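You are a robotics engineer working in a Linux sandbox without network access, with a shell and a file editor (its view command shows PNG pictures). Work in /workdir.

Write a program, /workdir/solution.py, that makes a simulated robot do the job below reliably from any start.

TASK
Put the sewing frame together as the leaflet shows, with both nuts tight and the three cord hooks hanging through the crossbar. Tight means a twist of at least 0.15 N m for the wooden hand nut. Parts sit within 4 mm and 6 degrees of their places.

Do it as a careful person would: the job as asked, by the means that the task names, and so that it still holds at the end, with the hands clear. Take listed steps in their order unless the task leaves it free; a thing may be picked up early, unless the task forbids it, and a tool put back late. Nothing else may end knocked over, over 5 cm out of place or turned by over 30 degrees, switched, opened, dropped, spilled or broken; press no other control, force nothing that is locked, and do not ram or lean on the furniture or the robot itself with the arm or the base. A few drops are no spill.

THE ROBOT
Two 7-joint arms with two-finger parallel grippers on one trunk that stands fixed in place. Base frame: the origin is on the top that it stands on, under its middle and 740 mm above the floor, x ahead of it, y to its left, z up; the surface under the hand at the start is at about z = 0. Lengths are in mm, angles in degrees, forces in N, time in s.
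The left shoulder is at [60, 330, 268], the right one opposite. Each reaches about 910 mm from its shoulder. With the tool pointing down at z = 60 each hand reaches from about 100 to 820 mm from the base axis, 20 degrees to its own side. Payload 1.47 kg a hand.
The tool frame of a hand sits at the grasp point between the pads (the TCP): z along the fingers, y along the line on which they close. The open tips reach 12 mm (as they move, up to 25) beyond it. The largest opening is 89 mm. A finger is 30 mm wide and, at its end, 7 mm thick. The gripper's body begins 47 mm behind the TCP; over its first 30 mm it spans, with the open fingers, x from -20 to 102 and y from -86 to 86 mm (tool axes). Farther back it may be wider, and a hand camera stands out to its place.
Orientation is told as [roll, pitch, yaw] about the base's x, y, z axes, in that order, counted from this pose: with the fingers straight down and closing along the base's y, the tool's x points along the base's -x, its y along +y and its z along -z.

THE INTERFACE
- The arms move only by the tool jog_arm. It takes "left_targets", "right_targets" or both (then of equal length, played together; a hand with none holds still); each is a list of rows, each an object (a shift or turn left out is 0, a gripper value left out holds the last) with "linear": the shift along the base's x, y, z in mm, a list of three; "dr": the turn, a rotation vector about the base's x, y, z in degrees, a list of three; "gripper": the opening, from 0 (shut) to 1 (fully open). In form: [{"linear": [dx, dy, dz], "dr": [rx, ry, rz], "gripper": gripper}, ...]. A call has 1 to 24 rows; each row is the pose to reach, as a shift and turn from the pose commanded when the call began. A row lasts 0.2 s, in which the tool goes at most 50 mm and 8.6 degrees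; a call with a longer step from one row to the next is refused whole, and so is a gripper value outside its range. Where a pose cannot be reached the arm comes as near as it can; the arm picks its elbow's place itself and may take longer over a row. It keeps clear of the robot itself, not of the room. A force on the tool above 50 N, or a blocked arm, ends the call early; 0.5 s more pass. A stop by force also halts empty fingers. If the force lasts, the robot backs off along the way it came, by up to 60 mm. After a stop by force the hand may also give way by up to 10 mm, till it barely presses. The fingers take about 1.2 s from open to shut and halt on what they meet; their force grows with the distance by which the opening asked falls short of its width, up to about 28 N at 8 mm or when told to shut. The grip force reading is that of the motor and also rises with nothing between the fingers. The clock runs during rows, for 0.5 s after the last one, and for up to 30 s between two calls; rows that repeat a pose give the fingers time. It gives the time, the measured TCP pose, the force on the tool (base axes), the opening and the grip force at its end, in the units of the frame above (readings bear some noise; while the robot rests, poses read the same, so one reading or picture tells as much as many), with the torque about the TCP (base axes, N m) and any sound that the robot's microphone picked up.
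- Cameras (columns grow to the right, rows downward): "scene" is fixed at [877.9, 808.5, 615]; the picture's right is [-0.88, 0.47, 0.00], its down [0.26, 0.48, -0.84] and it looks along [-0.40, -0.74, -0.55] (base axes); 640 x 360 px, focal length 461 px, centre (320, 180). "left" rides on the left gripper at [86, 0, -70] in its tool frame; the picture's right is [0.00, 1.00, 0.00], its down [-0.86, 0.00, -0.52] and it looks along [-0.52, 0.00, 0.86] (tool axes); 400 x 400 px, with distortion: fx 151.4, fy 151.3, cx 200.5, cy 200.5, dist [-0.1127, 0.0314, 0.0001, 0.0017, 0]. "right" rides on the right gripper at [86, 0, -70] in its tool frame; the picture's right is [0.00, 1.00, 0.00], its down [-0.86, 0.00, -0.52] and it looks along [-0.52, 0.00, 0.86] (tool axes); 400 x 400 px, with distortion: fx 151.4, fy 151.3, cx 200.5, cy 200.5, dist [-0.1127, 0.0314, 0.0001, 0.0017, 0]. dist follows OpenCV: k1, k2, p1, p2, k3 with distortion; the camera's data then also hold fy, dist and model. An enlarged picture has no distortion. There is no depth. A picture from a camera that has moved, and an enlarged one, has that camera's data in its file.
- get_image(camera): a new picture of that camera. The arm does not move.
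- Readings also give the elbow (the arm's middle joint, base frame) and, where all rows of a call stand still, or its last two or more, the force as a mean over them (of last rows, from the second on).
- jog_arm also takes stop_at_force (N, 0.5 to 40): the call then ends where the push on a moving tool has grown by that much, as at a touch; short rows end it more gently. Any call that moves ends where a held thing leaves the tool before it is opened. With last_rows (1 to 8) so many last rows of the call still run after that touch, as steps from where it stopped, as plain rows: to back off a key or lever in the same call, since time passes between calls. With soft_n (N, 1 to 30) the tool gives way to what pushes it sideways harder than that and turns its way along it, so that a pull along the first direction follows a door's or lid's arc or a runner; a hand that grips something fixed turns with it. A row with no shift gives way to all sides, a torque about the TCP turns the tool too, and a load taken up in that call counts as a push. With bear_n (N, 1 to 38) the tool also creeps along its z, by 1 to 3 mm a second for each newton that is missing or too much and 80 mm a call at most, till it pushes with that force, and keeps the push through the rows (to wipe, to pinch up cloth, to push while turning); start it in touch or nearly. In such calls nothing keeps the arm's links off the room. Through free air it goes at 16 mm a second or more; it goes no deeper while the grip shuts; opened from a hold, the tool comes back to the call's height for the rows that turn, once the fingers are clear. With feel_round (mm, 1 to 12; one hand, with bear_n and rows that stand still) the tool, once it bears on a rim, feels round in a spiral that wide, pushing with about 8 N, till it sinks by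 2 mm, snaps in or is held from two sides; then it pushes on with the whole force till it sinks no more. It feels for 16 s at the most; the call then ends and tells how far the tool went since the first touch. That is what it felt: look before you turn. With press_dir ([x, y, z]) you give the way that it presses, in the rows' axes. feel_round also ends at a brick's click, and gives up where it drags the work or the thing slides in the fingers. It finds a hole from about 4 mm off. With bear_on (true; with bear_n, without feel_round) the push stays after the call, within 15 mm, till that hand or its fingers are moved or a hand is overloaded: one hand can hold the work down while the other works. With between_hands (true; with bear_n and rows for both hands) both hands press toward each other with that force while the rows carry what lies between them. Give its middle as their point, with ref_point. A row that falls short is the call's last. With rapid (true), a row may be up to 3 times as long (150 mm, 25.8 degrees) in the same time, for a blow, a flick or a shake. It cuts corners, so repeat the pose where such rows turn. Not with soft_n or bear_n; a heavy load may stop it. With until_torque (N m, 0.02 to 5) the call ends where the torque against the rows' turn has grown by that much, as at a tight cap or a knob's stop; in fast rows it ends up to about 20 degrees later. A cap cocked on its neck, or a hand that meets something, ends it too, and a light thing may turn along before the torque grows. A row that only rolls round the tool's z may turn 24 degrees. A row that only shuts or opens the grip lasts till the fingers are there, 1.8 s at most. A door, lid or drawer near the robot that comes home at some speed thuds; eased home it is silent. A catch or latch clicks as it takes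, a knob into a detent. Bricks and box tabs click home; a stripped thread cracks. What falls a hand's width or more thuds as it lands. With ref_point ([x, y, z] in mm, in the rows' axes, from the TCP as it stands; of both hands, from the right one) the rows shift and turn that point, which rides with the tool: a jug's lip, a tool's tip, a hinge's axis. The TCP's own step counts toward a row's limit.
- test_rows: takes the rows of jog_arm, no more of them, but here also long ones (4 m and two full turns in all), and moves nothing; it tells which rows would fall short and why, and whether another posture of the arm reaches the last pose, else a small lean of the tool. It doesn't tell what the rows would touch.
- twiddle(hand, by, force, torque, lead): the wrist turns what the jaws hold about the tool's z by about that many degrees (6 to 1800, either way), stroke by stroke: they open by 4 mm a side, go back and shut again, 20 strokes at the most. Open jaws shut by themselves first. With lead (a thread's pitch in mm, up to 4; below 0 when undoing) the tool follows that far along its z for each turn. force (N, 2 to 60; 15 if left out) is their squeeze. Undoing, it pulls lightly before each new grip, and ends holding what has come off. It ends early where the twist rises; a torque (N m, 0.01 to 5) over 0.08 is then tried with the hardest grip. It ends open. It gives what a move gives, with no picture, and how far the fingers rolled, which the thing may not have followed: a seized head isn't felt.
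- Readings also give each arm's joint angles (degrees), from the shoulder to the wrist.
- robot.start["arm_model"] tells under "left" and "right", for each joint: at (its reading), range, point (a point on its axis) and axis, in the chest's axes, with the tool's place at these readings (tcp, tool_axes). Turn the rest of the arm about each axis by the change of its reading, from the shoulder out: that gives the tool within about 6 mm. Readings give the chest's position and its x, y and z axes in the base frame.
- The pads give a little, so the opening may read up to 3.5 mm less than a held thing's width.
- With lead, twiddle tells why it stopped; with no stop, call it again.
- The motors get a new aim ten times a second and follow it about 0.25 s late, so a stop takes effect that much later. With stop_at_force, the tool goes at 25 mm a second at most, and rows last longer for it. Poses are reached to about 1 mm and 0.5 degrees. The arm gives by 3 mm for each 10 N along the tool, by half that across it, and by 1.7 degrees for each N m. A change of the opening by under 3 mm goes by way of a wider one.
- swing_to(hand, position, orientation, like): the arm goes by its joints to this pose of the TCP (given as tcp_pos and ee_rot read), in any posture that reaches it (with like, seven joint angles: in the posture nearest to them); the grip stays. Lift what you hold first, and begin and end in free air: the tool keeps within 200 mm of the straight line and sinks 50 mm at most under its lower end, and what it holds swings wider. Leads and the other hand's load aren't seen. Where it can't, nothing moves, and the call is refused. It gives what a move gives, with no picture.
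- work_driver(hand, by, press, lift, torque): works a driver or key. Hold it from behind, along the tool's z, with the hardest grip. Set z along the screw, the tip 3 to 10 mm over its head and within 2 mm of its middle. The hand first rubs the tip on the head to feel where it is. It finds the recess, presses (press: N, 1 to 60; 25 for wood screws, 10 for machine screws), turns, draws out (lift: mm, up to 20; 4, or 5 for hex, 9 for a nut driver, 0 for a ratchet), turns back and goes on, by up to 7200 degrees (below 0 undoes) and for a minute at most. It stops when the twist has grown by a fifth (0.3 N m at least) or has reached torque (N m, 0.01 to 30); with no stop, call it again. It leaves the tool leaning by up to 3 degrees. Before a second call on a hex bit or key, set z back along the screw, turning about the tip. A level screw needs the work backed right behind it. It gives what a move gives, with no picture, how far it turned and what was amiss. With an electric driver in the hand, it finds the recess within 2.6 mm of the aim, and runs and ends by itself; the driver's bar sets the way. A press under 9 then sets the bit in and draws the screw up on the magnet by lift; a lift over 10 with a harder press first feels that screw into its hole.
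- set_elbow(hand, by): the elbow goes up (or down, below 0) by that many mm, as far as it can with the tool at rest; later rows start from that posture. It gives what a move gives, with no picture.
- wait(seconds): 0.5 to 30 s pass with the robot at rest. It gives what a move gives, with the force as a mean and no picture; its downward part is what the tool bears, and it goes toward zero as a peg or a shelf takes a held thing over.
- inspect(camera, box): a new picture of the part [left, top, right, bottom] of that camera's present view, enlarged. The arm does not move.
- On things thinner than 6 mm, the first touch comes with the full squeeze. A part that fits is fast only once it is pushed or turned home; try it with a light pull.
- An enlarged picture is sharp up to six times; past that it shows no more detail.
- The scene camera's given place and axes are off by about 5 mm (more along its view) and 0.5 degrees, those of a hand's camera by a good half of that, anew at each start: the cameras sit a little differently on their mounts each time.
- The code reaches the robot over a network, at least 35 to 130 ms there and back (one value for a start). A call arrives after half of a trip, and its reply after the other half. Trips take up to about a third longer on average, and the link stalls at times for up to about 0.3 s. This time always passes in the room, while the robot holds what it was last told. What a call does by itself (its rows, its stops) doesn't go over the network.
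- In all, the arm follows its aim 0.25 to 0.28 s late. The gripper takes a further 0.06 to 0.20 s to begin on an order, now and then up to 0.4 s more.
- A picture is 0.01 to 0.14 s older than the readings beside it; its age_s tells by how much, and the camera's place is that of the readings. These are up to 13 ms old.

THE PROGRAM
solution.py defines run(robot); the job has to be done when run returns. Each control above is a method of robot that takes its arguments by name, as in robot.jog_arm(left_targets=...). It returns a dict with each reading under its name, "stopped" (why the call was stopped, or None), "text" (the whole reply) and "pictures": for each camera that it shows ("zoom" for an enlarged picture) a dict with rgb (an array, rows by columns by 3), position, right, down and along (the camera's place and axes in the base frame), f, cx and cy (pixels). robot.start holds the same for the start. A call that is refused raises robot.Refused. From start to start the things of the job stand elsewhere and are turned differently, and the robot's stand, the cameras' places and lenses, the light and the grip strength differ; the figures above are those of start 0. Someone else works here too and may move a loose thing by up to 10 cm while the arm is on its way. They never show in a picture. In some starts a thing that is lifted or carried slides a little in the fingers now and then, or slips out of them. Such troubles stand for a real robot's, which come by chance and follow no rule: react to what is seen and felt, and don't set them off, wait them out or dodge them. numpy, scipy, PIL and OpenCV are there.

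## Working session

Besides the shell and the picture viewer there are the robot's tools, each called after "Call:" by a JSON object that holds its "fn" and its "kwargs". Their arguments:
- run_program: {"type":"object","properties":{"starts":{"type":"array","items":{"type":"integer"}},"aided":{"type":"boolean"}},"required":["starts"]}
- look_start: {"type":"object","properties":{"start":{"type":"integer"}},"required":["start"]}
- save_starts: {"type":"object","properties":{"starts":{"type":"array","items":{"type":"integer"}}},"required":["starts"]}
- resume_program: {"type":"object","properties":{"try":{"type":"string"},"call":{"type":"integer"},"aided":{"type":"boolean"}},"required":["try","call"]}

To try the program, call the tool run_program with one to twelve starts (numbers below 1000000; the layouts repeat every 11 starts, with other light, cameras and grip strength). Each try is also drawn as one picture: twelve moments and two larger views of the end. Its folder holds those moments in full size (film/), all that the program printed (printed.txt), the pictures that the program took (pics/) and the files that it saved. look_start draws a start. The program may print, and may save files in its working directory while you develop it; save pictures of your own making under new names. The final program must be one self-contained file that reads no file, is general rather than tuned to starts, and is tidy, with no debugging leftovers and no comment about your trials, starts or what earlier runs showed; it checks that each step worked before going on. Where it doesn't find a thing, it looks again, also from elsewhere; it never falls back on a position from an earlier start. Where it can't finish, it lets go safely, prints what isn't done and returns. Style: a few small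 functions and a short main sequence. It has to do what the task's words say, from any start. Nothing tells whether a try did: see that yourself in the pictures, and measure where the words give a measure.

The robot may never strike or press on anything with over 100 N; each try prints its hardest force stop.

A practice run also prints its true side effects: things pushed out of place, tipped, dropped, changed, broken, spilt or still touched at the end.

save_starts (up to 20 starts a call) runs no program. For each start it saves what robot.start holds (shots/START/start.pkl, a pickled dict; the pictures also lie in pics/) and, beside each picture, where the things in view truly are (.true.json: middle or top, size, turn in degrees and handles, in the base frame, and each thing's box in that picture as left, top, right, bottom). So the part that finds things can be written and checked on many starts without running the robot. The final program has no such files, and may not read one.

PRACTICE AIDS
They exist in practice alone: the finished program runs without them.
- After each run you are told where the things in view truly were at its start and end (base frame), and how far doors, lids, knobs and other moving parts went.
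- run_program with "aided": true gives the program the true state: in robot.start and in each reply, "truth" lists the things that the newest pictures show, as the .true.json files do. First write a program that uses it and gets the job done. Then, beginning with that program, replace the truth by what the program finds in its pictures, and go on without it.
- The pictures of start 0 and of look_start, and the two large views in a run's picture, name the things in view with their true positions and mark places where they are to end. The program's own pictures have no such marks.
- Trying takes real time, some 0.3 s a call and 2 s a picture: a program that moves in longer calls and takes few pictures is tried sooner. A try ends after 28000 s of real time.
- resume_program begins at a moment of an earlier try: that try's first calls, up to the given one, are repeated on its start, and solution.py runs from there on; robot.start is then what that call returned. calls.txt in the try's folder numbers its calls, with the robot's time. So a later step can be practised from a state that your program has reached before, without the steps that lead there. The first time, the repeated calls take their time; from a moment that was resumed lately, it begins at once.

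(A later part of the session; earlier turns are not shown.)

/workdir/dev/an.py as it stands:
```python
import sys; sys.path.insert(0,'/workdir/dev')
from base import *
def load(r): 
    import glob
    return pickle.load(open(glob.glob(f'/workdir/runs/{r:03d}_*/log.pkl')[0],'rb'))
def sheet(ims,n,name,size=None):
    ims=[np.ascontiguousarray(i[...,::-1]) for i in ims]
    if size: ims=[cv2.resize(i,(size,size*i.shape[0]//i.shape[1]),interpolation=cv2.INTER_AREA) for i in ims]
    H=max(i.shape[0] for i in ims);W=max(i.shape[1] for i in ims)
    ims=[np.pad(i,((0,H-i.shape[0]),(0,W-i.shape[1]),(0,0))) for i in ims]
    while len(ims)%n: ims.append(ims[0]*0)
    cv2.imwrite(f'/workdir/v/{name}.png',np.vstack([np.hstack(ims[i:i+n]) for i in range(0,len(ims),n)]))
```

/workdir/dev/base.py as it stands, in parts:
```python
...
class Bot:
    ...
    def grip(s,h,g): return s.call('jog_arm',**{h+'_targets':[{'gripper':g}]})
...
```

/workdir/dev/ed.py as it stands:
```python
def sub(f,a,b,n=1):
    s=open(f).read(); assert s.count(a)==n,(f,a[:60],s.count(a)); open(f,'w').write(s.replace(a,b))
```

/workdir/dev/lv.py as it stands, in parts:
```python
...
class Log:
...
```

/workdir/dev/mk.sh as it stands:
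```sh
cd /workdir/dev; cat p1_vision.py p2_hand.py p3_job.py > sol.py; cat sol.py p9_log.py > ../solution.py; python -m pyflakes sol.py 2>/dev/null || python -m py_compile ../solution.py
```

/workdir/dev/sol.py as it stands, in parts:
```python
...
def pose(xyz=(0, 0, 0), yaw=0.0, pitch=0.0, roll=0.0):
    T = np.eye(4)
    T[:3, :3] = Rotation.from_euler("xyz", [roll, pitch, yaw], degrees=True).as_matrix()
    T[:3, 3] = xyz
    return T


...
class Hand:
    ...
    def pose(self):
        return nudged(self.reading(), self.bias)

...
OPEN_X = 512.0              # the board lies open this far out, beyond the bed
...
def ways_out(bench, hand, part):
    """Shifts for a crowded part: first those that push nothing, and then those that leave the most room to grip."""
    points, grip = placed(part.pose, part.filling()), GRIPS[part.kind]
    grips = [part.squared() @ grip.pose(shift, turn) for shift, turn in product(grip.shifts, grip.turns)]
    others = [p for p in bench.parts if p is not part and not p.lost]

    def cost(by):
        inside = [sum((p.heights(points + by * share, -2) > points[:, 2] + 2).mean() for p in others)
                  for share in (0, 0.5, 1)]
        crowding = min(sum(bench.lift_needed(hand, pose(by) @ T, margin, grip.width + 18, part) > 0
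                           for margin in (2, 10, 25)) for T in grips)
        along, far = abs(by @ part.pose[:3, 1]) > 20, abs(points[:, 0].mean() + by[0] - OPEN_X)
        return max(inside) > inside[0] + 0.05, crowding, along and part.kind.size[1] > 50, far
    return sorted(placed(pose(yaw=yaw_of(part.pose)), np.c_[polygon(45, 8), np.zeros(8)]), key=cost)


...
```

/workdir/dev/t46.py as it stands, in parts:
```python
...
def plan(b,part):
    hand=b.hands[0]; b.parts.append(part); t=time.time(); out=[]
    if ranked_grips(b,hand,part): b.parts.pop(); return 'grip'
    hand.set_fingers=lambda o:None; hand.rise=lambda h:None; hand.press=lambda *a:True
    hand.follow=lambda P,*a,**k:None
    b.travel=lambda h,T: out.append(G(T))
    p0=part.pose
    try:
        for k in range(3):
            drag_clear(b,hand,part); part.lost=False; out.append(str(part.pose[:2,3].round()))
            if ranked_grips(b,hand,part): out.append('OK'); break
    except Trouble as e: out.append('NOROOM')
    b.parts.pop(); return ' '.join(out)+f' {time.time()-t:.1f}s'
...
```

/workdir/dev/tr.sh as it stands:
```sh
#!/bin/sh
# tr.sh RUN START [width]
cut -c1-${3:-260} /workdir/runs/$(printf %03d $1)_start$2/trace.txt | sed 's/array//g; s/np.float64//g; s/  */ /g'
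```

```bash
cd /workdir/dev; python - <<'EOF'
from ed import sub
sub('p3_job.py','''    """Shifts for a crowded part: first those that push nothing, and then those that leave the most room to grip."""''',
'''    """Shifts for a crowded part, the best first: to push nothing, keep off the table's edge and make room to grip."""''')
sub('p3_job.py','''        along, far = abs(by @ part.pose[:3, 1]) > 20, abs(points[:, 0].mean() + by[0] - OPEN_X)
        return max(inside) > inside[0] + 0.05, crowding, along and part.kind.size[1] > 50, far
''','''        lengthwise = part.kind.size[1] > 50 and abs(by @ part.pose[:3, 1]) > 20
        beyond = points[:, 0].mean() + by[0] - OPEN_X
        return max(inside) > inside[0] + 0.05, max(beyond, 55), crowding, lengthwise, abs(beyond)
''')
EOF
sh mk.sh; awk 'length>120' sol.py; sed -i 's/drag_clear/make_grippable/' t46.py; OMP_NUM_THREADS=1 python t46.py
```

```text
collar (482, 47) [490.6  47.   86.5] rpy[  0. -20. 180.] [482.  92.] OK 0.2s
collar (482, 15) [490.6  15.   86.5] rpy[  0. -20. 180.] [482.  60.] [490.6  60.   86.5] rpy[  0. -20. 180.] [482. 105.] OK 0.3s
collar (482, 127) grip
collar (505, 15) grip
collar (433, -30) [433.  -38.6  86.5] rpy[-20.   0. 180.] [465. -62.] OK 0.2s
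collar (400, 15) grip
collar (482, 239) [490.6 239.   86.5] rpy[  0. -20. 180.] [482. 284.] [490.6 284.   86.5] rpy[  0. -20. 180.] [514. 316.] OK 0.3s
hook (474, 27, 12, 0) [482.6  54.2  97.5] rpy[20.  0. 90.] [519.  27.] OK 0.1s
hook (474, -85, 12, 0) [488.3 -57.8  94.5] rpy[35.  0. 90.] [519. -85.] OK 0.1s
hook (474, 139, 12, 180) [488.3 111.8  94.5] rpy[35.  0. 90.] [519. 139.] OK 0.1s
hook (495, 139, 12, 90) [503.6 139.   97.5] rpy[  0. -20. 180.] [527. 107.] OK 0.1s
hook (495, 139, 12, -90) [522.2 139.   99. ] rpy[  0.   0. 180.] [540. 139.] OK 0.1s
hook (433, 170, 12, 90) NOROOM 0.4s
hook (400, 27, 48, 0) [385.7  54.2 130.5] rpy[-35.   0.  90.] [355.  27.] OK 0.1s
hook (415, 27, 48, 0) NOROOM 0.4s
hook (452, 27, 48, 0) NOROOM 0.4s
hook (400, 139, 48, 0) [400.  180.6 130.5] rpy[  0. -35. -90.] [355. 139.] OK 0.1s
hook (380, 230, 12, 0) [394.3 257.2  94.5] rpy[-35.   0. -90.] [425. 230.] [425.  257.2  99. ] rpy[  0.   0. 180.] [457. 262.] OK 0.2s
hook (353, 180, 12, 90) [317.2 180.   97.5] rpy[  0.  20. 180.] [308. 180.] OK 0.1s
hook (433, -116, 12, 90) NOROOM 0.4s
```

Call:
{"fn": "run_program", "kwargs": {"starts": [91,92,93,94,95,96,97,98,99,100,101,102]}}

```text
start 91: the program ran to its end; ended at 889 s after 378 calls; force stops 0; side effects: none; picture: runs/041_start91/film.png
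truly, at the start (base frame, mm): upright middle [388.0, -258.0, 121.0], turned 90.0 degrees; upright middle [388.0, -178.0, 121.0], turned 90.0 degrees; collar middle [513.0, -258.0, 18.0], turned 90.0 degrees; collar middle [513.0, -178.0, 18.0], turned 90.0 degrees; crossbar middle [538.0, 27.0, 27.0], turned 90.0 degrees; cord hook middle [353.0, 227.0, 57.0], turned 90.0 degrees; cord hook middle [353.0, 272.0, 57.0], turned 90.0 degrees; cord hook middle [353.0, 317.0, 57.0], turned 90.0 degrees; fence strip middle [538.0, 272.0, 23.0], turned 90.0 degrees; wooden hand nut middle [453.0, 232.0, 20.0], turned 90.0 degrees; wooden hand nut middle [453.0, 312.0, 20.0], turned 90.0 degrees; frame bed middle [398.0, 27.0, 30.0], turned 90.0 degrees; leaflet middle [175.0, 22.0, 133.0], turned 90.0 degrees; green work board middle [448.0, 27.0, 38.0], turned 90.0 degrees
truly, at the end (base frame, mm): upright middle [433.0, -85.0, 125.0], turned 89.0 degrees; upright middle [433.0, 139.0, 125.0], turned 88.0 degrees; collar middle [433.0, -84.0, 188.0], turned 87.0 degrees; collar middle [433.0, 139.0, 188.0], turned 90.0 degrees; crossbar middle [433.0, 27.0, 201.0], turned 90.0 degrees; cord hook middle [433.0, -23.0, 189.0], turned 90.0 degrees; cord hook middle [433.0, 27.0, 189.0], turned 90.0 degrees; cord hook middle [433.0, 76.0, 189.0], turned 90.0 degrees; fence strip middle [433.0, 27.0, 50.0], turned 90.0 degrees; wooden hand nut middle [433.0, -85.0, 216.0], turned 137.0 degrees; wooden hand nut middle [433.0, 139.0, 216.0], turned 76.0 degrees; blue paste cloth middle [267.0, 670.0, 27.0]
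end 888.6

start 92: the program ran to its end; ended at 900 s after 398 calls; force stops 0; side effects: none; picture: runs/041_start92/film.png
truly, at the start (base frame, mm): upright middle [388.0, -258.0, 121.0], turned 90.0 degrees; upright middle [388.0, -178.0, 121.0], turned 90.0 degrees; collar middle [513.0, -258.0, 18.0], turned 90.0 degrees; collar middle [513.0, -178.0, 18.0], turned 90.0 degrees; crossbar middle [538.0, 27.0, 27.0], turned 90.0 degrees; cord hook middle [353.0, 227.0, 57.0], turned 90.0 degrees; cord hook middle [353.0, 272.0, 57.0], turned 90.0 degrees; cord hook middle [353.0, 317.0, 57.0], turned 90.0 degrees; fence strip middle [538.0, 272.0, 23.0], turned 90.0 degrees; wooden hand nut middle [453.0, 232.0, 20.0], turned 90.0 degrees; wooden hand nut middle [453.0, 312.0, 20.0], turned 90.0 degrees; frame bed middle [398.0, 27.0, 30.0], turned 90.0 degrees; green work board middle [448.0, 27.0, 38.0], turned 90.0 degrees; leaflet middle [173.0, 7.0, 133.0], turned 91.0 degrees
truly, at the end (base frame, mm): upright middle [433.0, -85.0, 125.0], turned 89.0 degrees; upright middle [433.0, 139.0, 125.0], turned 88.0 degrees; collar middle [433.0, -84.0, 188.0], turned 89.0 degrees; collar middle [434.0, 139.0, 188.0], turned 90.0 degrees; crossbar middle [434.0, 27.0, 201.0], turned 90.0 degrees; cord hook middle [434.0, -24.0, 189.0], turned 90.0 degrees; cord hook middle [434.0, 26.0, 189.0], turned 90.0 degrees; cord hook middle [434.0, 76.0, 189.0], turned 89.0 degrees; fence strip middle [433.0, 27.0, 50.0], turned 90.0 degrees; wooden hand nut middle [433.0, -85.0, 216.0], turned 136.0 degrees; wooden hand nut middle [433.0, 139.0, 216.0], turned 76.0 degrees; blue paste cloth middle [268.0, 670.0, 27.0]
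end 899.9

start 93: the program ran to its end; ended at 850 s after 391 calls; force stops 0; side effects: none; picture: runs/041_start93/film.png
truly, at the start (base frame, mm): upright middle [388.0, -358.0, 121.0], turned 90.0 degrees; upright middle [388.0, -278.0, 121.0], turned 90.0 degrees; collar middle [513.0, -358.0, 18.0], turned 90.0 degrees; collar middle [513.0, -278.0, 18.0], turned 90.0 degrees; crossbar middle [538.0, -73.0, 27.0], turned 90.0 degrees; cord hook middle [353.0, 127.0, 57.0], turned 90.0 degrees; cord hook middle [353.0, 172.0, 57.0], turned 90.0 degrees; cord hook middle [353.0, 217.0, 57.0], turned 90.0 degrees; fence strip middle [538.0, 172.0, 23.0], turned 90.0 degrees; wooden hand nut middle [453.0, 132.0, 20.0], turned 90.0 degrees; wooden hand nut middle [453.0, 212.0, 20.0], turned 90.0 degrees; frame bed middle [398.0, -73.0, 30.0], turned 90.0 degrees; green work board middle [448.0, -73.0, 38.0], turned 90.0 degrees; leaflet middle [185.0, 45.0, 133.0], turned 90.0 degrees
truly, at the end (base frame, mm): upright middle [433.0, -185.0, 125.0], turned 89.0 degrees; upright middle [433.0, 39.0, 125.0], turned 90.0 degrees; collar middle [433.0, -185.0, 188.0], turned 88.0 degrees; collar middle [433.0, 40.0, 189.0], turned 77.0 degrees; crossbar middle [433.0, -73.0, 201.0], turned 90.0 degrees; cord hook middle [353.0, 127.0, 57.0], turned 90.0 degrees; cord hook middle [353.0, 172.0, 57.0], turned 90.0 degrees; cord hook middle [353.0, 217.0, 57.0], turned 90.0 degrees; fence strip middle [432.0, -72.0, 50.0], turned 90.0 degrees; wooden hand nut middle [433.0, -185.0, 216.0], turned 136.0 degrees; wooden hand nut middle [440.0, 82.0, 29.0], turned -29.0 degrees; blue paste cloth middle [267.0, 570.0, 27.0]; rag tray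 middle [163.0, 582.0, 7.0], turned 90.0 degrees
Trying again: the hand nut slipped out of the fingers.
Trying again: the hand nut is nowhere to be seen.
Trying again: the hand nut is nowhere to be seen.
Trying again: the hand nut is nowhere to be seen.
Trying again: the hand nut is nowhere to be seen.
Trying again: the hand nut is nowhere to be seen.
Trying again: the hand nut is nowhere to be seen.
Giving up: the hand nut could not be put in its place. Not done: hand nut, cord hook, cord hook, cord hook
end 849.5

start 94: the program ran to its end; ended at 1157 s after 428 calls; force stops 0; side effects: none; picture: runs/041_start94/film.png
truly, at the start (base frame, mm): upright middle [388.0, -258.0, 121.0], turned 90.0 degrees; upright middle [388.0, -178.0, 121.0], turned 90.0 degrees; collar middle [513.0, -258.0, 18.0], turned 90.0 degrees; collar middle [513.0, -178.0, 18.0], turned 90.0 degrees; crossbar middle [538.0, 27.0, 27.0], turned 90.0 degrees; cord hook middle [353.0, 227.0, 57.0], turned 90.0 degrees; cord hook middle [353.0, 272.0, 57.0], turned 90.0 degrees; cord hook middle [353.0, 317.0, 57.0], turned 90.0 degrees; fence strip middle [538.0, 272.0, 23.0], turned 90.0 degrees; wooden hand nut middle [453.0, 232.0, 20.0], turned 90.0 degrees; wooden hand nut middle [453.0, 312.0, 20.0], turned 90.0 degrees; leaflet middle [168.0, 15.0, 133.0], turned 93.0 degrees; frame bed middle [398.0, 27.0, 30.0], turned 90.0 degrees; green work board middle [448.0, 27.0, 38.0], turned 90.0 degrees
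truly, at the end (base frame, mm): upright middle [433.0, -85.0, 125.0], turned 89.0 degrees; upright middle [433.0, 139.0, 125.0], turned 88.0 degrees; collar middle [434.0, -84.0, 188.0], turned 88.0 degrees; collar middle [433.0, 139.0, 188.0], turned 85.0 degrees; crossbar middle [433.0, 26.0, 201.0], turned 90.0 degrees; cord hook middle [433.0, -23.0, 189.0], turned 93.0 degrees; cord hook middle [433.0, 26.0, 189.0], turned 90.0 degrees; cord hook middle [434.0, 77.0, 189.0], turned 90.0 degrees; fence strip middle [433.0, 27.0, 50.0], turned 90.0 degrees; wooden hand nut middle [433.0, -85.0, 216.0], turned 17.0 degrees; wooden hand nut middle [433.0, 139.0, 216.0], turned 76.0 degrees; blue paste cloth middle [268.0, 670.0, 27.0]
Trying again: the cord hook slipped out of the fingers.
end 1156.8

start 95: the program ran to its end; ended at 907 s after 383 calls; force stops 0; side effects: none; picture: runs/041_start95/film.png
truly, at the start (base frame, mm): upright middle [388.0, -358.0, 121.0], turned 90.0 degrees; upright middle [388.0, -278.0, 121.0], turned 90.0 degrees; collar middle [513.0, -358.0, 18.0], turned 90.0 degrees; collar middle [513.0, -278.0, 18.0], turned 90.0 degrees; crossbar middle [538.0, -73.0, 27.0], turned 90.0 degrees; cord hook middle [353.0, 127.0, 57.0], turned 90.0 degrees; cord hook middle [353.0, 172.0, 57.0], turned 90.0 degrees; cord hook middle [353.0, 217.0, 57.0], turned 90.0 degrees; fence strip middle [538.0, 172.0, 23.0], turned 90.0 degrees; wooden hand nut middle [453.0, 132.0, 20.0], turned 90.0 degrees; wooden hand nut middle [453.0, 212.0, 20.0], turned 90.0 degrees; leaflet middle [161.0, 40.0, 133.0], turned 89.0 degrees; frame bed middle [398.0, -73.0, 30.0], turned 90.0 degrees; green work board middle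 [448.0, -73.0, 38.0], turned 90.0 degrees
truly, at the end (base frame, mm): upright middle [433.0, -185.0, 125.0], turned 90.0 degrees; upright middle [433.0, 39.0, 125.0], turned 88.0 degrees; collar middle [433.0, -185.0, 188.0], turned 88.0 degrees; collar middle [433.0, 39.0, 188.0], turned 90.0 degrees; crossbar middle [433.0, -74.0, 201.0], turned 90.0 degrees; cord hook middle [434.0, -124.0, 189.0], turned 91.0 degrees; cord hook middle [434.0, -74.0, 189.0], turned 91.0 degrees; cord hook middle [433.0, -25.0, 189.0], turned 91.0 degrees; fence strip middle [433.0, -73.0, 50.0], turned 90.0 degrees; wooden hand nut middle [433.0, -185.0, 216.0], turned 137.0 degrees; wooden hand nut middle [433.0, 39.0, 216.0], turned 76.0 degrees; blue paste cloth middle [268.0, 570.0, 27.0]; rag tray middle [163.0, 582.0, 7.0], turned 90.0 degrees
end 907.3

start 96: the program ran to its end; ended at 939 s after 388 calls; force stops 0; side effects: none; picture: runs/041_start96/film.png
truly, at the start (base frame, mm): upright middle [388.0, -358.0, 121.0], turned 90.0 degrees; upright middle [388.0, -278.0, 121.0], turned 90.0 degrees; collar middle [513.0, -358.0, 18.0], turned 90.0 degrees; collar middle [513.0, -278.0, 18.0], turned 90.0 degrees; crossbar middle [538.0, -73.0, 27.0], turned 90.0 degrees; cord hook middle [353.0, 127.0, 57.0], turned 90.0 degrees; cord hook middle [353.0, 172.0, 57.0], turned 90.0 degrees; cord hook middle [353.0, 217.0, 57.0], turned 90.0 degrees; fence strip middle [538.0, 172.0, 23.0], turned 90.0 degrees; wooden hand nut middle [453.0, 132.0, 20.0], turned 90.0 degrees; wooden hand nut middle [453.0, 212.0, 20.0], turned 90.0 degrees; frame bed middle [398.0, -73.0, 30.0], turned 90.0 degrees; green work board middle [448.0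, -73.0, 38.0], turned 90.0 degrees; leaflet middle [159.0, -23.0, 133.0], turned 90.0 degrees
truly, at the end (base frame, mm): upright middle [433.0, -185.0, 125.0], turned 90.0 degrees; upright middle [433.0, 39.0, 125.0], turned 88.0 degrees; collar middle [434.0, -184.0, 188.0], turned 92.0 degrees; collar middle [433.0, 39.0, 188.0], turned 89.0 degrees; crossbar middle [433.0, -73.0, 201.0], turned 90.0 degrees; cord hook middle [433.0, -123.0, 189.0], turned 91.0 degrees; cord hook middle [434.0, -72.0, 189.0], turned 90.0 degrees; cord hook middle [433.0, -24.0, 189.0], turned 91.0 degrees; fence strip middle [434.0, -73.0, 50.0], turned 90.0 degrees; wooden hand nut middle [433.0, -185.0, 216.0], turned 18.0 degrees; wooden hand nut middle [433.0, 39.0, 216.0], turned 76.0 degrees; blue paste cloth middle [267.0, 570.0, 27.0]; rag tray middle [163.0, 582.0, 7.0], turned 90.0 degrees
end 939.4

start 97: the program ran to its end; ended at 967 s after 386 calls; force stops 0; side effects: none; picture: runs/041_start97/film.png
truly, at the start (base frame, mm): upright middle [388.0, -258.0, 121.0], turned 90.0 degrees; upright middle [388.0, -178.0, 121.0], turned 90.0 degrees; collar middle [513.0, -258.0, 18.0], turned 90.0 degrees; collar middle [513.0, -178.0, 18.0], turned 90.0 degrees; crossbar middle [538.0, 27.0, 27.0], turned 90.0 degrees; cord hook middle [353.0, 227.0, 57.0], turned 90.0 degrees; cord hook middle [353.0, 272.0, 57.0], turned 90.0 degrees; cord hook middle [353.0, 317.0, 57.0], turned 90.0 degrees; fence strip middle [538.0, 272.0, 23.0], turned 90.0 degrees; wooden hand nut middle [453.0, 232.0, 20.0], turned 90.0 degrees; wooden hand nut middle [453.0, 312.0, 20.0], turned 90.0 degrees; frame bed middle [398.0, 27.0, 30.0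], turned 90.0 degrees; leaflet middle [181.0, 45.0, 133.0], turned 90.0 degrees; green work board middle [448.0, 27.0, 38.0], turned 90.0 degrees
truly, at the end (base frame, mm): upright middle [433.0, -85.0, 125.0], turned 90.0 degrees; upright middle [433.0, 139.0, 125.0], turned 89.0 degrees; collar middle [433.0, -84.0, 188.0], turned 88.0 degrees; collar middle [433.0, 139.0, 188.0], turned 90.0 degrees; crossbar middle [433.0, 27.0, 201.0], turned 90.0 degrees; cord hook middle [434.0, -22.0, 189.0], turned 90.0 degrees; cord hook middle [433.0, 29.0, 189.0], turned 90.0 degrees; cord hook middle [434.0, 78.0, 189.0], turned 89.0 degrees; fence strip middle [433.0, 28.0, 50.0], turned 90.0 degrees; wooden hand nut middle [433.0, -85.0, 216.0], turned 136.0 degrees; wooden hand nut middle [433.0, 139.0, 216.0], turned 77.0 degrees
Trying again: the cord hook slipped out of the fingers.
end 967.3

start 98: the program ran to its end; ended at 1170 s after 485 calls; force stops 0; side effects: none; picture: runs/041_start98/film.png
truly, at the start (base frame, mm): upright middle [388.0, -158.0, 121.0], turned 90.0 degrees; upright middle [388.0, -78.0, 121.0], turned 90.0 degrees; collar middle [513.0, -158.0, 18.0], turned 90.0 degrees; collar middle [513.0, -78.0, 18.0], turned 90.0 degrees; crossbar middle [538.0, 127.0, 27.0], turned 90.0 degrees; cord hook middle [353.0, 327.0, 57.0], turned 90.0 degrees; cord hook middle [353.0, 372.0, 57.0], turned 90.0 degrees; cord hook middle [353.0, 417.0, 57.0], turned 90.0 degrees; fence strip middle [538.0, 372.0, 23.0], turned 90.0 degrees; wooden hand nut middle [453.0, 332.0, 20.0], turned 90.0 degrees; wooden hand nut middle [453.0, 412.0, 20.0], turned 90.0 degrees; frame bed middle [398.0, 127.0, 30.0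], turned 90.0 degrees; green work board middle [448.0, 127.0, 38.0], turned 90.0 degrees; leaflet middle [174.0, 23.0, 133.0], turned 91.0 degrees
truly, at the end (base frame, mm): upright middle [433.0, 15.0, 125.0], turned 89.0 degrees; upright middle [433.0, 239.0, 125.0], turned 88.0 degrees; collar middle [434.0, 15.0, 188.0], turned 88.0 degrees; collar middle [433.0, 238.0, 188.0], turned 122.0 degrees; crossbar middle [433.0, 126.0, 201.0], turned 90.0 degrees; cord hook middle [434.0, 76.0, 189.0], turned 91.0 degrees; cord hook middle [433.0, 126.0, 189.0], turned 90.0 degrees; cord hook middle [433.0, 177.0, 189.0], turned 91.0 degrees; fence strip middle [433.0, 127.0, 50.0], turned 90.0 degrees; wooden hand nut middle [433.0, 15.0, 216.0], turned 138.0 degrees; wooden hand nut middle [433.0, 239.0, 216.0], turned 76.0 degrees; frame bed middle [398.0, 127.0, 30.0], turned 90.0 degrees; green work board middle [448.0, 127.0, 38.0], turned 90.0 degrees
Trying again: the collar slipped out of the fingers.
Trying again: the crossbar slipped out of the fingers.
end 1169.5

start 99: the program ran to its end; ended at 890 s after 367 calls; force stops 0; side effects: none; picture: runs/041_start99/film.png
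truly, at the start (base frame, mm): upright middle [388.0, -158.0, 121.0], turned 90.0 degrees; upright middle [388.0, -78.0, 121.0], turned 90.0 degrees; collar middle [513.0, -158.0, 18.0], turned 90.0 degrees; collar middle [513.0, -78.0, 18.0], turned 90.0 degrees; crossbar middle [538.0, 127.0, 27.0], turned 90.0 degrees; cord hook middle [353.0, 327.0, 57.0], turned 90.0 degrees; cord hook middle [353.0, 372.0, 57.0], turned 90.0 degrees; cord hook middle [353.0, 417.0, 57.0], turned 90.0 degrees; fence strip middle [538.0, 372.0, 23.0], turned 90.0 degrees; wooden hand nut middle [453.0, 332.0, 20.0], turned 90.0 degrees; wooden hand nut middle [453.0, 412.0, 20.0], turned 90.0 degrees; leaflet middle [180.0, 4.0, 133.0], turned 90.0 degrees; frame bed middle [398.0, 127.0, 30.0], turned 90.0 degrees; green work board middle [448.0, 127.0, 38.0], turned 90.0 degrees
truly, at the end (base frame, mm): upright middle [432.0, 16.0, 125.0], turned 89.0 degrees; upright middle [433.0, 240.0, 125.0], turned 88.0 degrees; collar middle [433.0, 16.0, 188.0], turned 88.0 degrees; collar middle [433.0, 239.0, 188.0], turned 88.0 degrees; crossbar middle [433.0, 127.0, 201.0], turned 90.0 degrees; cord hook middle [433.0, 77.0, 189.0], turned 90.0 degrees; cord hook middle [434.0, 127.0, 189.0], turned 90.0 degrees; cord hook middle [435.0, 178.0, 189.0], turned 90.0 degrees; fence strip middle [433.0, 127.0, 50.0], turned 90.0 degrees; wooden hand nut middle [432.0, 16.0, 216.0], turned 137.0 degrees; wooden hand nut middle [433.0, 240.0, 216.0], turned 75.0 degrees; frame bed middle [398.0, 128.0, 30.0], turned 90.0 degrees; green work board middle [448.0, 127.0, 38.0], turned 90.0 degrees
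end 890.3

start 100: the program ran to its end; ended at 748 s after 353 calls; force stops 10, the hardest at 76 N; side effects: none; picture: runs/041_start100/film.png
truly, at the start (base frame, mm): upright middle [388.0, -358.0, 121.0], turned 90.0 degrees; upright middle [388.0, -278.0, 121.0], turned 90.0 degrees; collar middle [513.0, -358.0, 18.0], turned 90.0 degrees; collar middle [513.0, -278.0, 18.0], turned 90.0 degrees; crossbar middle [538.0, -73.0, 27.0], turned 90.0 degrees; cord hook middle [353.0, 127.0, 57.0], turned 90.0 degrees; cord hook middle [353.0, 172.0, 57.0], turned 90.0 degrees; cord hook middle [353.0, 217.0, 57.0], turned 90.0 degrees; fence strip middle [538.0, 172.0, 23.0], turned 90.0 degrees; wooden hand nut middle [453.0, 132.0, 20.0], turned 90.0 degrees; wooden hand nut middle [453.0, 212.0, 20.0], turned 90.0 degrees; leaflet middle [171.0, 26.0, 133.0], turned 90.0 degrees; frame bed middle [398.0, -73.0, 30.0], turned 90.0 degrees; green work board middle [448.0, -73.0, 38.0], turned 90.0 degrees
truly, at the end (base frame, mm): upright middle [432.0, -186.0, 125.0], turned 89.0 degrees; upright middle [436.0, 38.0, 125.0], turned 89.0 degrees; collar middle [432.0, -186.0, 188.0], turned 75.0 degrees; collar middle [436.0, 37.0, 189.0], turned 86.0 degrees; crossbar middle [434.0, -75.0, 201.0], turned 89.0 degrees; cord hook middle [353.0, 127.0, 57.0], turned 90.0 degrees; cord hook middle [353.0, 172.0, 57.0], turned 90.0 degrees; cord hook middle [353.0, 217.0, 57.0], turned 90.0 degrees; fence strip middle [434.0, -73.0, 50.0], turned 89.0 degrees; wooden hand nut middle [439.0, 89.0, 20.0], turned 98.0 degrees; wooden hand nut middle [432.0, -186.0, 216.0], turned 77.0 degrees; blue paste cloth middle [268.0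, 570.0, 27.0]; rag tray middle [163.0, 582.0, 7.0], turned 90.0 degrees
Trying again: the collar slipped out of the fingers.
Trying again: the hand nut slipped out of the fingers.
Trying again: the left hand did not get there: stopped in row 8 (left hand): the force on the tool passed its limit at 59 N (the readings are from after the stop); the commanded pose is now the measured one.
Trying again: the left hand did not get there: stopped in row 6 (left hand): the force on the tool passed its limit at 76 N (the readings are from after the stop); the commanded pose is now the measured one.
Trying again: the left hand did not get there: stopped in row 6 (left hand): the force on the tool passed its limit at 67 N (the readings are from after the stop); the commanded pose is now the measured one.
Trying again: the left hand did not get there: stopped in row 7 (left hand): the force on the tool passed its limit at 55 N (the readings are from after the stop); the commanded pose is now the measured one.
Trying again: the left hand did not get there: stopped in row 6 (left hand): the force on the tool passed its limit at 73 N (the readings are from after the stop); the commanded pose is now the measured one.
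Trying again: the left hand did not get there: stopped in row 6 (left hand): the force on the tool passed its limit at 69 N (the readings are from after the stop); the commanded pose is now the measured one.
Trying again: the left hand did not get there: stopped in row 6 (left hand): the force on the tool passed its limit at 65 N (the readings are from after the stop); the commanded pose is now the measured one.
Trying again: the left hand did not get there: stopped in row 6 (left hand): the force on the tool passed its limit at 64 N (the readings are from after the stop); the commanded pose is now the measured one.
Trying again: the left hand did not get there: stopped in row 6 (left hand): the force on the tool passed its limit at 54 N (the readings are from after the stop); the commanded pose is now the measured one.
Trying again: the left hand did not get there: stopped in row 6 (left hand): the force on the tool passed its limit at 60 N (the readings are from after the stop); the commanded pose is now the measured one.
Giving up: the hand nut could not be put in its place. Not done: hand nut, cord hook, cord hook, cord hook
end 747.6

start 101: the program ran to its end; ended at 881 s after 379 calls; force stops 0; side effects: none; picture: runs/041_start101/film.png
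truly, at the start (base frame, mm): upright middle [388.0, -258.0, 121.0], turned 90.0 degrees; upright middle [388.0, -178.0, 121.0], turned 90.0 degrees; collar middle [513.0, -258.0, 18.0], turned 90.0 degrees; collar middle [513.0, -178.0, 18.0], turned 90.0 degrees; crossbar middle [538.0, 27.0, 27.0], turned 90.0 degrees; cord hook middle [353.0, 227.0, 57.0], turned 90.0 degrees; cord hook middle [353.0, 272.0, 57.0], turned 90.0 degrees; cord hook middle [353.0, 317.0, 57.0], turned 90.0 degrees; fence strip middle [538.0, 272.0, 23.0], turned 90.0 degrees; wooden hand nut middle [453.0, 232.0, 20.0], turned 90.0 degrees; wooden hand nut middle [453.0, 312.0, 20.0], turned 90.0 degrees; frame bed middle [398.0, 27.0, 30.0], turned 90.0 degrees; green work board middle [448.0, 27.0, 38.0], turned 90.0 degrees; leaflet middle [171.0, 10.0, 133.0], turned 87.0 degrees
truly, at the end (base frame, mm): upright middle [433.0, -85.0, 125.0], turned 89.0 degrees; upright middle [433.0, 139.0, 125.0], turned 88.0 degrees; collar middle [432.0, -84.0, 188.0], turned 87.0 degrees; collar middle [434.0, 139.0, 188.0], turned 96.0 degrees; crossbar middle [433.0, 27.0, 201.0], turned 90.0 degrees; cord hook middle [434.0, -24.0, 189.0], turned 90.0 degrees; cord hook middle [434.0, 28.0, 189.0], turned 90.0 degrees; cord hook middle [434.0, 78.0, 189.0], turned 90.0 degrees; fence strip middle [433.0, 28.0, 50.0], turned 90.0 degrees; wooden hand nut middle [433.0, -85.0, 216.0], turned 15.0 degrees; wooden hand nut middle [434.0, 139.0, 216.0], turned 74.0 degrees; blue paste cloth middle [267.0, 670.0, 27.0]
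end 881.3

start 102: the program ran to its end; ended at 1024 s after 440 calls; force stops 0; side effects: none; picture: runs/041_start102/film.png
truly, at the start (base frame, mm): upright middle [388.0, -258.0, 121.0], turned 90.0 degrees; upright middle [388.0, -178.0, 121.0], turned 90.0 degrees; collar middle [513.0, -258.0, 18.0], turned 90.0 degrees; collar middle [513.0, -178.0, 18.0], turned 90.0 degrees; crossbar middle [538.0, 27.0, 27.0], turned 90.0 degrees; cord hook middle [353.0, 227.0, 57.0], turned 90.0 degrees; cord hook middle [353.0, 272.0, 57.0], turned 90.0 degrees; cord hook middle [353.0, 317.0, 57.0], turned 90.0 degrees; fence strip middle [538.0, 272.0, 23.0], turned 90.0 degrees; wooden hand nut middle [453.0, 232.0, 20.0], turned 90.0 degrees; wooden hand nut middle [453.0, 312.0, 20.0], turned 90.0 degrees; frame bed middle [398.0, 27.0, 30.0], turned 90.0 degrees; leaflet middle [175.0, 22.0, 133.0], turned 90.0 degrees; green work board middle [448.0, 27.0, 38.0], turned 90.0 degrees
truly, at the end (base frame, mm): upright middle [433.0, -85.0, 125.0], turned 89.0 degrees; upright middle [433.0, 139.0, 125.0], turned 89.0 degrees; collar middle [433.0, -84.0, 188.0], turned 89.0 degrees; collar middle [433.0, 139.0, 188.0], turned 88.0 degrees; crossbar middle [433.0, 27.0, 201.0], turned 90.0 degrees; cord hook middle [433.0, -24.0, 189.0], turned 91.0 degrees; cord hook middle [432.0, 27.0, 189.0], turned 90.0 degrees; cord hook middle [433.0, 77.0, 189.0], turned 90.0 degrees; fence strip middle [433.0, 27.0, 50.0], turned 90.0 degrees; wooden hand nut middle [433.0, -85.0, 216.0], turned 134.0 degrees; wooden hand nut middle [433.0, 139.0, 216.0], turned 77.0 degrees; blue paste cloth middle [267.0, 670.0, 27.0]
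Trying again: the cord hook slipped out of the fingers.
end 1023.7
```

```bash
cd /workdir/dev; sh tr.sh 41 100 220 | awk '/==== hand nut/{f=1} f' | head -70
```

```text
 413.5 c224 v71 ==== hand nut -112.0
 422.6 c228 v72 sight l hand nut 15 [452.8 132.7 12. ] 0.2
 430.6 c232 v73 sight l hand nut 10 [452.6 132.9 12. ] 0.1
 439.8 c237 v73 . jog l [] [442.4, 4.6, 290.8] F [-0.7, -1.4, -0.4] stopped in row 14 (left hand): the held thing left the tool; the commanded pose is now the measured one {'heard': 'thud'}
 441.4 c238 v73 TROUBLE the hand nut slipped out of the fingers
 442.5 c239 v73 ==== hand nut -112.0
 442.5 c239 v73 SEARCH hand nut [441.5 5.2 262.5] rpy[ 0.2 0.3 -24.1]
 470.5 c251 v77 PIN True hand nut [435.2 92.6 0. ] rpy[0. 0. 7.6] -> [438.8 89.5 12. ] rpy[0. 0. 8.3] 
 476.6 c253 v78 sight l hand nut 15 [439.1 89.7 12. ] 8.2
 476.6 c253 v78 DRAG hand nut [439.1 89.7 12. ] rpy[0. 0. 8.2]
 480.8 c255 v78 . jog l [] [449.7, 95.6, 149.1] F [-3.3, 1.6, -9.3] stopped in row 8 (left hand): the force on the tool passed its limit at 59 N (the readings are from after the stop); the commanded pose is now the me
 480.8 c255 v78 TROUBLE the left hand did not get there: stopped in row 8 (left hand): the force on the tool passed its limit at 59 N (the readings are from after the stop); the commanded pose is now the measured one
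 482.1 c256 v78 ==== hand nut -112.0
 483.9 c258 v79 sight l hand nut 15 [439. 89.6 12. ] 8.3
 483.9 c258 v79 DRAG hand nut [439. 89.6 12. ] rpy[0. 0. 8.3]
 487.0 c260 v79 . jog l [] [456.1, 89.2, 163.6] F [0.8, 0.7, -1.0] stopped in row 6 (left hand): the force on the tool passed its limit at 76 N (the readings are from after the stop); the commanded pose is now the mea
 487.0 c260 v79 TROUBLE the left hand did not get there: stopped in row 6 (left hand): the force on the tool passed its limit at 76 N (the readings are from after the stop); the commanded pose is now the measured one
 488.3 c261 v79 ==== hand nut -112.0
 490.2 c263 v80 sight l hand nut 15 [439. 89.6 12. ] 8.2
 490.2 c263 v80 DRAG hand nut [439. 89.6 12. ] rpy[0. 0. 8.2]
 493.2 c265 v80 . jog l [] [456.9, 85.3, 159.8] F [-0.6, -0.2, -0.5] stopped in row 6 (left hand): the force on the tool passed its limit at 67 N (the readings are from after the stop); the commanded pose is now the m
 493.2 c265 v80 TROUBLE the left hand did not get there: stopped in row 6 (left hand): the force on the tool passed its limit at 67 N (the readings are from after the stop); the commanded pose is now the measured one
 494.5 c266 v80 ==== hand nut -112.0
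 497.6 c268 v81 sight l hand nut 15 [452.8 212.9 12. ] 0.2
 501.4 c271 v82 sight l hand nut 10 [452.6 212.7 12. ] 0.0
 511.5 c276 v83 sight l frame bed 8 [399.2 -72.8 12. ] -0.6
 511.5 c277 v84 grasp hand nut 0.74 moved [-0.5 -0.3 -0. 0. -0.1 -0. ] w 34.2 yaw 0.1 
 511.5 c278 v85 tip -112.0 lean [-0.5 0.3 -0. ]
 523.0 c284 v85 . jog l [5] [434.1, -185.0, 245.6] F [0.2, 0.0, 0.0] 
 523.0 c284 v85 lowered True 0.1 [0.8 0.7] from [ 0.2 -0.2]
 678.2 c309 v85 . twi l [180, 1.75, 0.05] [432.2, -185.8, 235.7] F [0.0, 0.4, -0.3] T [-0.02, 0.0, -0.03] w 51.3 the twist at the wrist rose to the torque asked for {'fingers rolled': 134.0, 'strokes': 3}
 690.8 c313 v85 . jog l [0.05] [432.6, -186.0, 237.9] F [-0.2, -0.9, 2.2] stopped in row 3 (left hand): the torque grew by the amount asked; the commanded pose is now the measured one 
 694.9 c317 v86 seat hand nut -1.1 [-0. -0.2 -1.1 -0.2 -0.5 46.1] 
 694.9 c317 v86 ==== hand nut 112.0
 699.0 c319 v87 sight l hand nut 15 [438.9 89.8 12. ] 8.2
 699.0 c319 v87 DRAG hand nut [438.9 89.8 12. ] rpy[0. 0. 8.2]
 703.0 c321 v87 . jog l [] [456.1, 86.6, 161.0] F [0.0, 3.9, 1.9] stopped in row 7 (left hand): the force on the tool passed its limit at 55 N (the readings are from after the stop); the commanded pose is now the meas
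 703.0 c321 v87 TROUBLE the left hand did not get there: stopped in row 7 (left hand): the force on the tool passed its limit at 55 N (the readings are from after the stop); the commanded pose is now the measured one
 704.3 c322 v87 ==== hand nut 112.0
 706.1 c324 v88 sight l hand nut 15 [438.9 89.7 12. ] 8.2
 706.1 c324 v88 DRAG hand nut [438.9 89.7 12. ] rpy[0. 0. 8.2]
 709.3 c326 v88 . jog l [] [454.9, 86.4, 163.6] F [1.2, 0.5, 1.1] stopped in row 6 (left hand): the force on the tool passed its limit at 73 N (the readings are from after the stop); the commanded pose is now the meas
 709.3 c326 v88 TROUBLE the left hand did not get there: stopped in row 6 (left hand): the force on the tool passed its limit at 73 N (the readings are from after the stop); the commanded pose is now the measured one
 710.5 c327 v88 ==== hand nut 112.0
 712.4 c329 v89 sight l hand nut 15 [438.7 89.6 12. ] 8.1
 712.4 c329 v89 DRAG hand nut [438.7 89.6 12. ] rpy[0. 0. 8.1]
 716.1 c331 v89 . jog l [] [454.9, 85.0, 161.8] F [0.8, 1.9, 1.9] stopped in row 6 (left hand): the force on the tool passed its limit at 69 N (the readings are from after the stop); the commanded pose is now the meas
 716.1 c331 v89 TROUBLE the left hand did not get there: stopped in row 6 (left hand): the force on the tool passed its limit at 69 N (the readings are from after the stop); the commanded pose is now the measured one
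 717.3 c332 v89 ==== hand nut 112.0
 719.2 c334 v90 sight l hand nut 15 [438.8 89.5 12. ] 8.2
 719.2 c334 v90 DRAG hand nut [438.8 89.5 12. ] rpy[0. 0. 8.2]
 722.4 c336 v90 . jog l [] [455.9, 85.0, 162.1] F [0.5, 0.0, -0.6] stopped in row 6 (left hand): the force on the tool passed its limit at 65 N (the readings are from after the stop); the commanded pose is now the mea
 722.4 c336 v90 TROUBLE the left hand did not get there: stopped in row 6 (left hand): the force on the tool passed its limit at 65 N (the readings are from after the stop); the commanded pose is now the measured one
 723.6 c337 v90 ==== hand nut 112.0
 725.5 c339 v91 sight l hand nut 15 [438.9 89.6 12. ] 8.3
 725.5 c339 v91 DRAG hand nut [438.9 89.6 12. ] rpy[0. 0. 8.3]
 729.1 c341 v91 . jog l [] [451.4, 83.6, 163.5] F [-0.8, -0.1, 0.5] stopped in row 6 (left hand): the force on the tool passed its limit at 64 N (the readings are from after the stop); the commanded pose is now the me
 729.1 c341 v91 TROUBLE the left hand did not get there: stopped in row 6 (left hand): the force on the tool passed its limit at 64 N (the readings are from after the stop); the commanded pose is now the measured one
 730.4 c342 v91 ==== hand nut 112.0
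 732.2 c344 v92 sight l hand nut 15 [439. 89.7 12. ] 8.0
 732.2 c344 v92 DRAG hand nut [439. 89.7 12. ] rpy[0. 0. 8.]
 735.4 c346 v92 . jog l [] [454.2, 90.0, 159.8] F [0.1, 0.7, 0.5] stopped in row 6 (left hand): the force on the tool passed its limit at 54 N (the readings are from after the stop); the commanded pose is now the meas
 735.4 c346 v92 TROUBLE the left hand did not get there: stopped in row 6 (left hand): the force on the tool passed its limit at 54 N (the readings are from after the stop); the commanded pose is now the measured one
 736.6 c347 v92 ==== hand nut 112.0
 738.5 c349 v93 sight l hand nut 15 [438.9 89.5 12. ] 8.2
 738.5 c349 v93 DRAG hand nut [438.9 89.5 12. ] rpy[0. 0. 8.2]
 742.1 c351 v93 . jog l [] [453.9, 85.6, 161.9] F [-0.1, 1.5, 0.6] stopped in row 6 (left hand): the force on the tool passed its limit at 60 N (the readings are from after the stop); the commanded pose is now the mea
 742.1 c351 v93 TROUBLE the left hand did not get there: stopped in row 6 (left hand): the force on the tool passed its limit at 60 N (the readings are from after the stop); the commanded pose is now the measured one
 742.1 c351 v93 TROUBLE the hand nut could not be put in its place
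 747.6 c353 v93 end cpu 89.91105995699999
```

View /workdir/runs/041_start100/film.png

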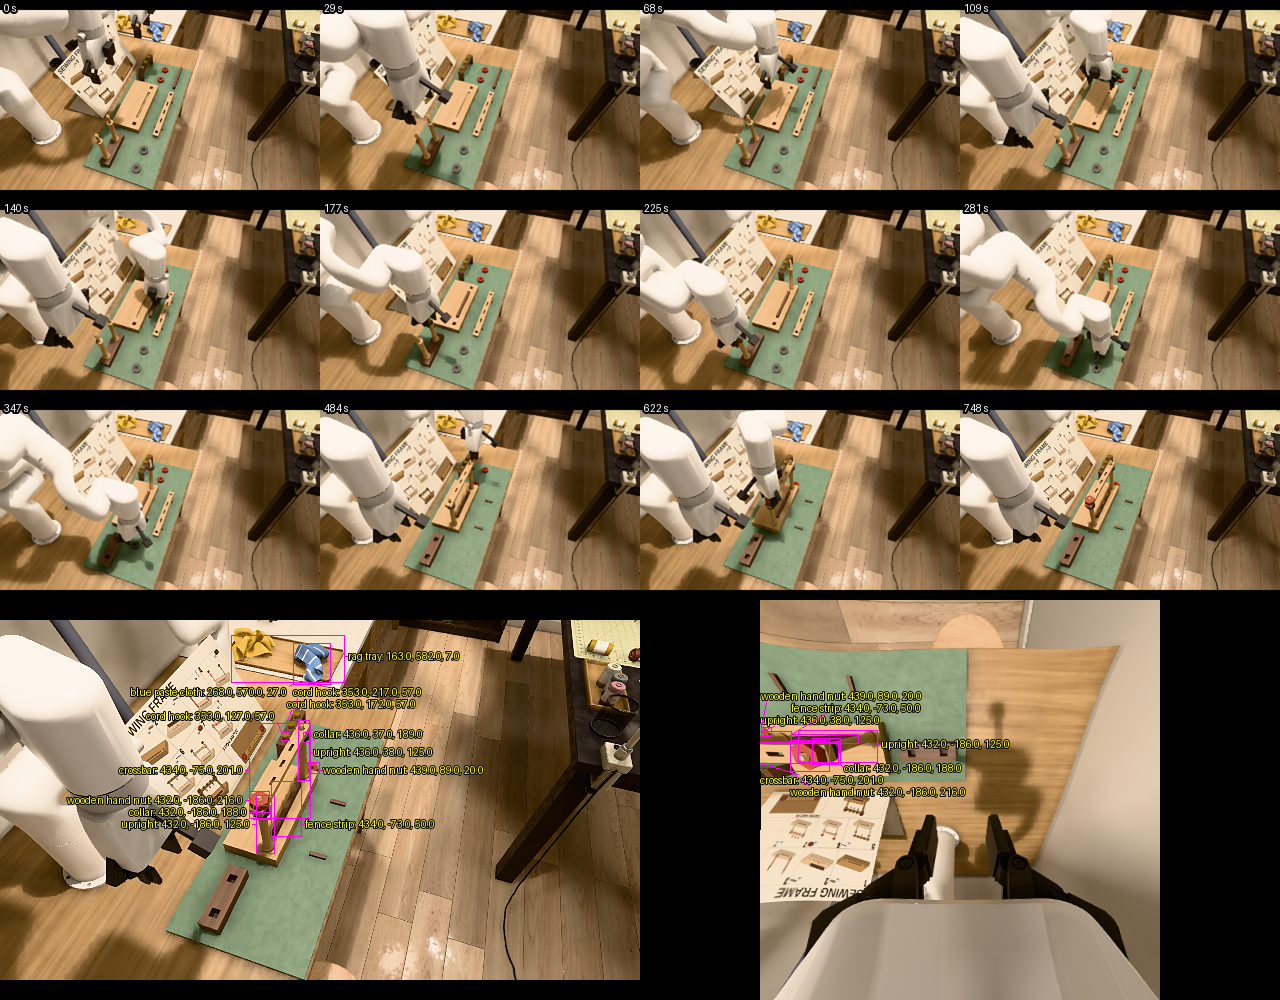

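```bash
cd /workdir/dev; cat > t49.py <<'EOF'
from lv import *
L=Log(41,100)
for i,(n,k,r) in enumerate(L.calls):
    if r.get('stopped') and 'limit' in str(r['stopped']):
        pr=L.calls[i-1][2]; rows=k['left_targets']
        print(r['time'],'from',pr['left_tcp_pos'],pr['left_ee_rot'],'w',pr['left_width'],'\n   rows',[(np.round(x['linear']).tolist(),np.round(x['dr']).tolist()) for x in rows],'\n   to',r['left_tcp_pos'],r['left_ee_rot'],r['left_torque'],r['left_elbow'])
        if r['time']>488: break
EOF
python t49.py; sh tr.sh 41 93 220 | awk '/==== hand nut 112/{f=1} f' | head -30; ls ../runs/041_start93/pics | tail -3
```

```text
480.8 from [439.2, 89.2, 268.2] [0.3, 0.1, -180.0] w 0.0 
   rows [([0.0, 0.0, 0.0], [0.0, 0.0, 0.0]), ([0.0, 1.0, -29.0], [-3.0, 0.0, -0.0]), ([0.0, 3.0, -59.0], [-7.0, 0.0, -0.0]), ([0.0, 4.0, -88.0], [-10.0, 0.0, -0.0]), ([0.0, 6.0, -117.0], [-13.0, 0.0, -0.0]), ([0.0, 7.0, -147.0], [-17.0, 0.0, -0.0]), ([0.0, 9.0, -176.0], [-20.0, 0.0, -0.0]), ([0.0, 9.0, -176.0], [-20.0, 0.0, -0.0]), ([0.0, 9.0, -176.0], [-20.0, 0.0, -0.0])] 
   to [449.7, 95.6, 149.1] [20.1, 1.4, 180.0] [-0.43, -0.3, 0.08] [98.6, 312.0, 563.9]
487.0 from [436.7, 89.4, 225.3] [0.2, 0.2, 179.7] w 0.1 
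   rows [([0.0, 0.0, 0.0], [0.0, 0.0, 0.0]), ([0.0, 2.0, -33.0], [-5.0, 0.0, -0.0]), ([0.0, 4.0, -67.0], [-10.0, 0.0, -0.0]), ([1.0, 6.0, -100.0], [-15.0, 0.0, -0.0]), ([1.0, 8.0, -134.0], [-20.0, 0.0, -0.0]), ([1.0, 8.0, -134.0], [-20.0, 0.0, -0.0]), ([1.0, 8.0, -134.0], [-20.0, 0.0, -0.0])] 
   to [456.1, 89.2, 163.6] [19.9, 2.5, 179.9] [-0.14, 0.05, 0.06] [96.3, 313.3, 562.7]
493.2 from [439.0, 86.4, 225.1] [-0.3, 0.2, 180.0] w 0.0 
   rows [([0.0, 0.0, 0.0], [0.0, 0.0, 0.0]), ([-0.0, 2.0, -33.0], [-5.0, 0.0, -0.0]), ([-0.0, 5.0, -67.0], [-10.0, 0.0, -0.0]), ([-0.0, 7.0, -100.0], [-15.0, 0.0, -0.0]), ([-0.0, 9.0, -134.0], [-20.0, 0.0, -0.0]), ([-0.0, 9.0, -134.0], [-20.0, 0.0, -0.0]), ([-0.0, 9.0, -134.0], [-20.0, 0.0, -0.0])] 
   to [456.9, 85.3, 159.8] [19.2, 2.7, 179.8] [-0.02, 0.01, 0.01] [100.7, 310.6, 562.5]
 607.9 c272 v76 ==== hand nut 112.0
 613.2 c274 v77 sight l hand nut 15 [453.5 211.5 12. ] -0.2
 616.6 c277 v78 sight l hand nut 10 [453.6 211.7 12. ] -0.1
 623.8 c280 v78 . jog l [] [434.2, 38.9, 302.7] F [-1.0, -0.3, 0.0] stopped in row 14 (left hand): the held thing left the tool; the commanded pose is now the measured one {'heard': 'thud'}
 625.4 c281 v78 TROUBLE the hand nut slipped out of the fingers
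 626.4 c282 v78 ==== hand nut 112.0
 626.4 c282 v78 SEARCH hand nut [434.6 38.4 274.7] rpy[-0. 0. -0.1]
 642.5 c292 v83 PIN False hand nut [455.7 66.3 48. ] rpy[ 0. 0. 28.1] ->
 659.5 c300 v87 PIN False hand nut [445.5 84.4 48. ] rpy[ 0. 0. 31.2] ->
 670.4 c304 v89 TROUBLE the hand nut is nowhere to be seen
 672.6 c305 v89 ==== hand nut 112.0
 672.6 c305 v89 SEARCH hand nut [434.6 38.4 274.7] rpy[-0. 0. -0.1]
 692.5 c315 v94 TROUBLE the hand nut is nowhere to be seen
 694.5 c316 v94 ==== hand nut 112.0
 694.5 c316 v94 SEARCH hand nut [434.6 38.4 274.7] rpy[-0. 0. -0.1]
 714.5 c326 v99 TROUBLE the hand nut is nowhere to be seen
 716.4 c327 v99 ==== hand nut 112.0
 716.4 c327 v99 SEARCH hand nut [434.6 38.4 274.7] rpy[-0. 0. -0.1]
 731.3 c335 v103 PIN False hand nut [448.8 80.1 48. ] rpy[ 0. 0. 27.2] ->
 752.1 c345 v108 PIN False hand nut [441.7 82.2 0. ] rpy[ 0. 0. 31.] ->
 762.9 c349 v110 TROUBLE the hand nut is nowhere to be seen
 765.1 c350 v110 ==== hand nut 112.0
 765.1 c350 v110 SEARCH hand nut [434.6 38.4 274.7] rpy[-0. 0. -0.1]
 780.0 c358 v114 PIN False hand nut [448.9 79.7 48. ] rpy[ 0. 0. 27.] ->
 800.1 c368 v119 PIN False hand nut [441.3 81.8 0. ] rpy[ 0. 0. 32.1] ->
 810.3 c372 v121 TROUBLE the hand nut is nowhere to be seen
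 812.2 c373 v121 ==== hand nut 112.0
 812.2 c373 v121 SEARCH hand nut [434.6 38.4 274.7] rpy[-0. 0. -0.1]
 829.4 c383 v126 PIN False hand nut [455. 64.7 48. ] rpy[ 0. 0. 23.1] ->
 844.4 c389 v129 TROUBLE the hand nut is nowhere to be seen
435_zoom.png
437_zoom.json
437_zoom.png
```

```bash
cd /workdir/dev; python lv.py 41 93 79 81 82 83 85; cd ../runs; grep -l "hand nut slipped" */trace.txt; grep -hE "(seat|grasp|PIN True) (hand nut|collar).*tilt (1[0-9][0-9]|[5-9][0-9])" */trace.txt | sed 's/  */ /g' | cut -c1-200 | head -20
```

```text
017_start0/trace.txt
017_start1/trace.txt
017_start10/trace.txt
017_start11/trace.txt
017_start2/trace.txt
017_start3/trace.txt
017_start4/trace.txt
017_start5/trace.txt
017_start6/trace.txt
017_start7/trace.txt
017_start8/trace.txt
017_start9/trace.txt
027_start0/trace.txt
027_start7/trace.txt
041_start100/trace.txt
041_start93/trace.txt
 778.6 c345 v107 PIN True hand nut [285.2 300.4 12. ] rpy[ 0. 0. 11.4] -> [283.7 301. 6.2] rpy[ -3.4 -20.1 8.7] TRUE-est [ 0.1 -1. 0.3] yaw -172.0 tilt 159
```

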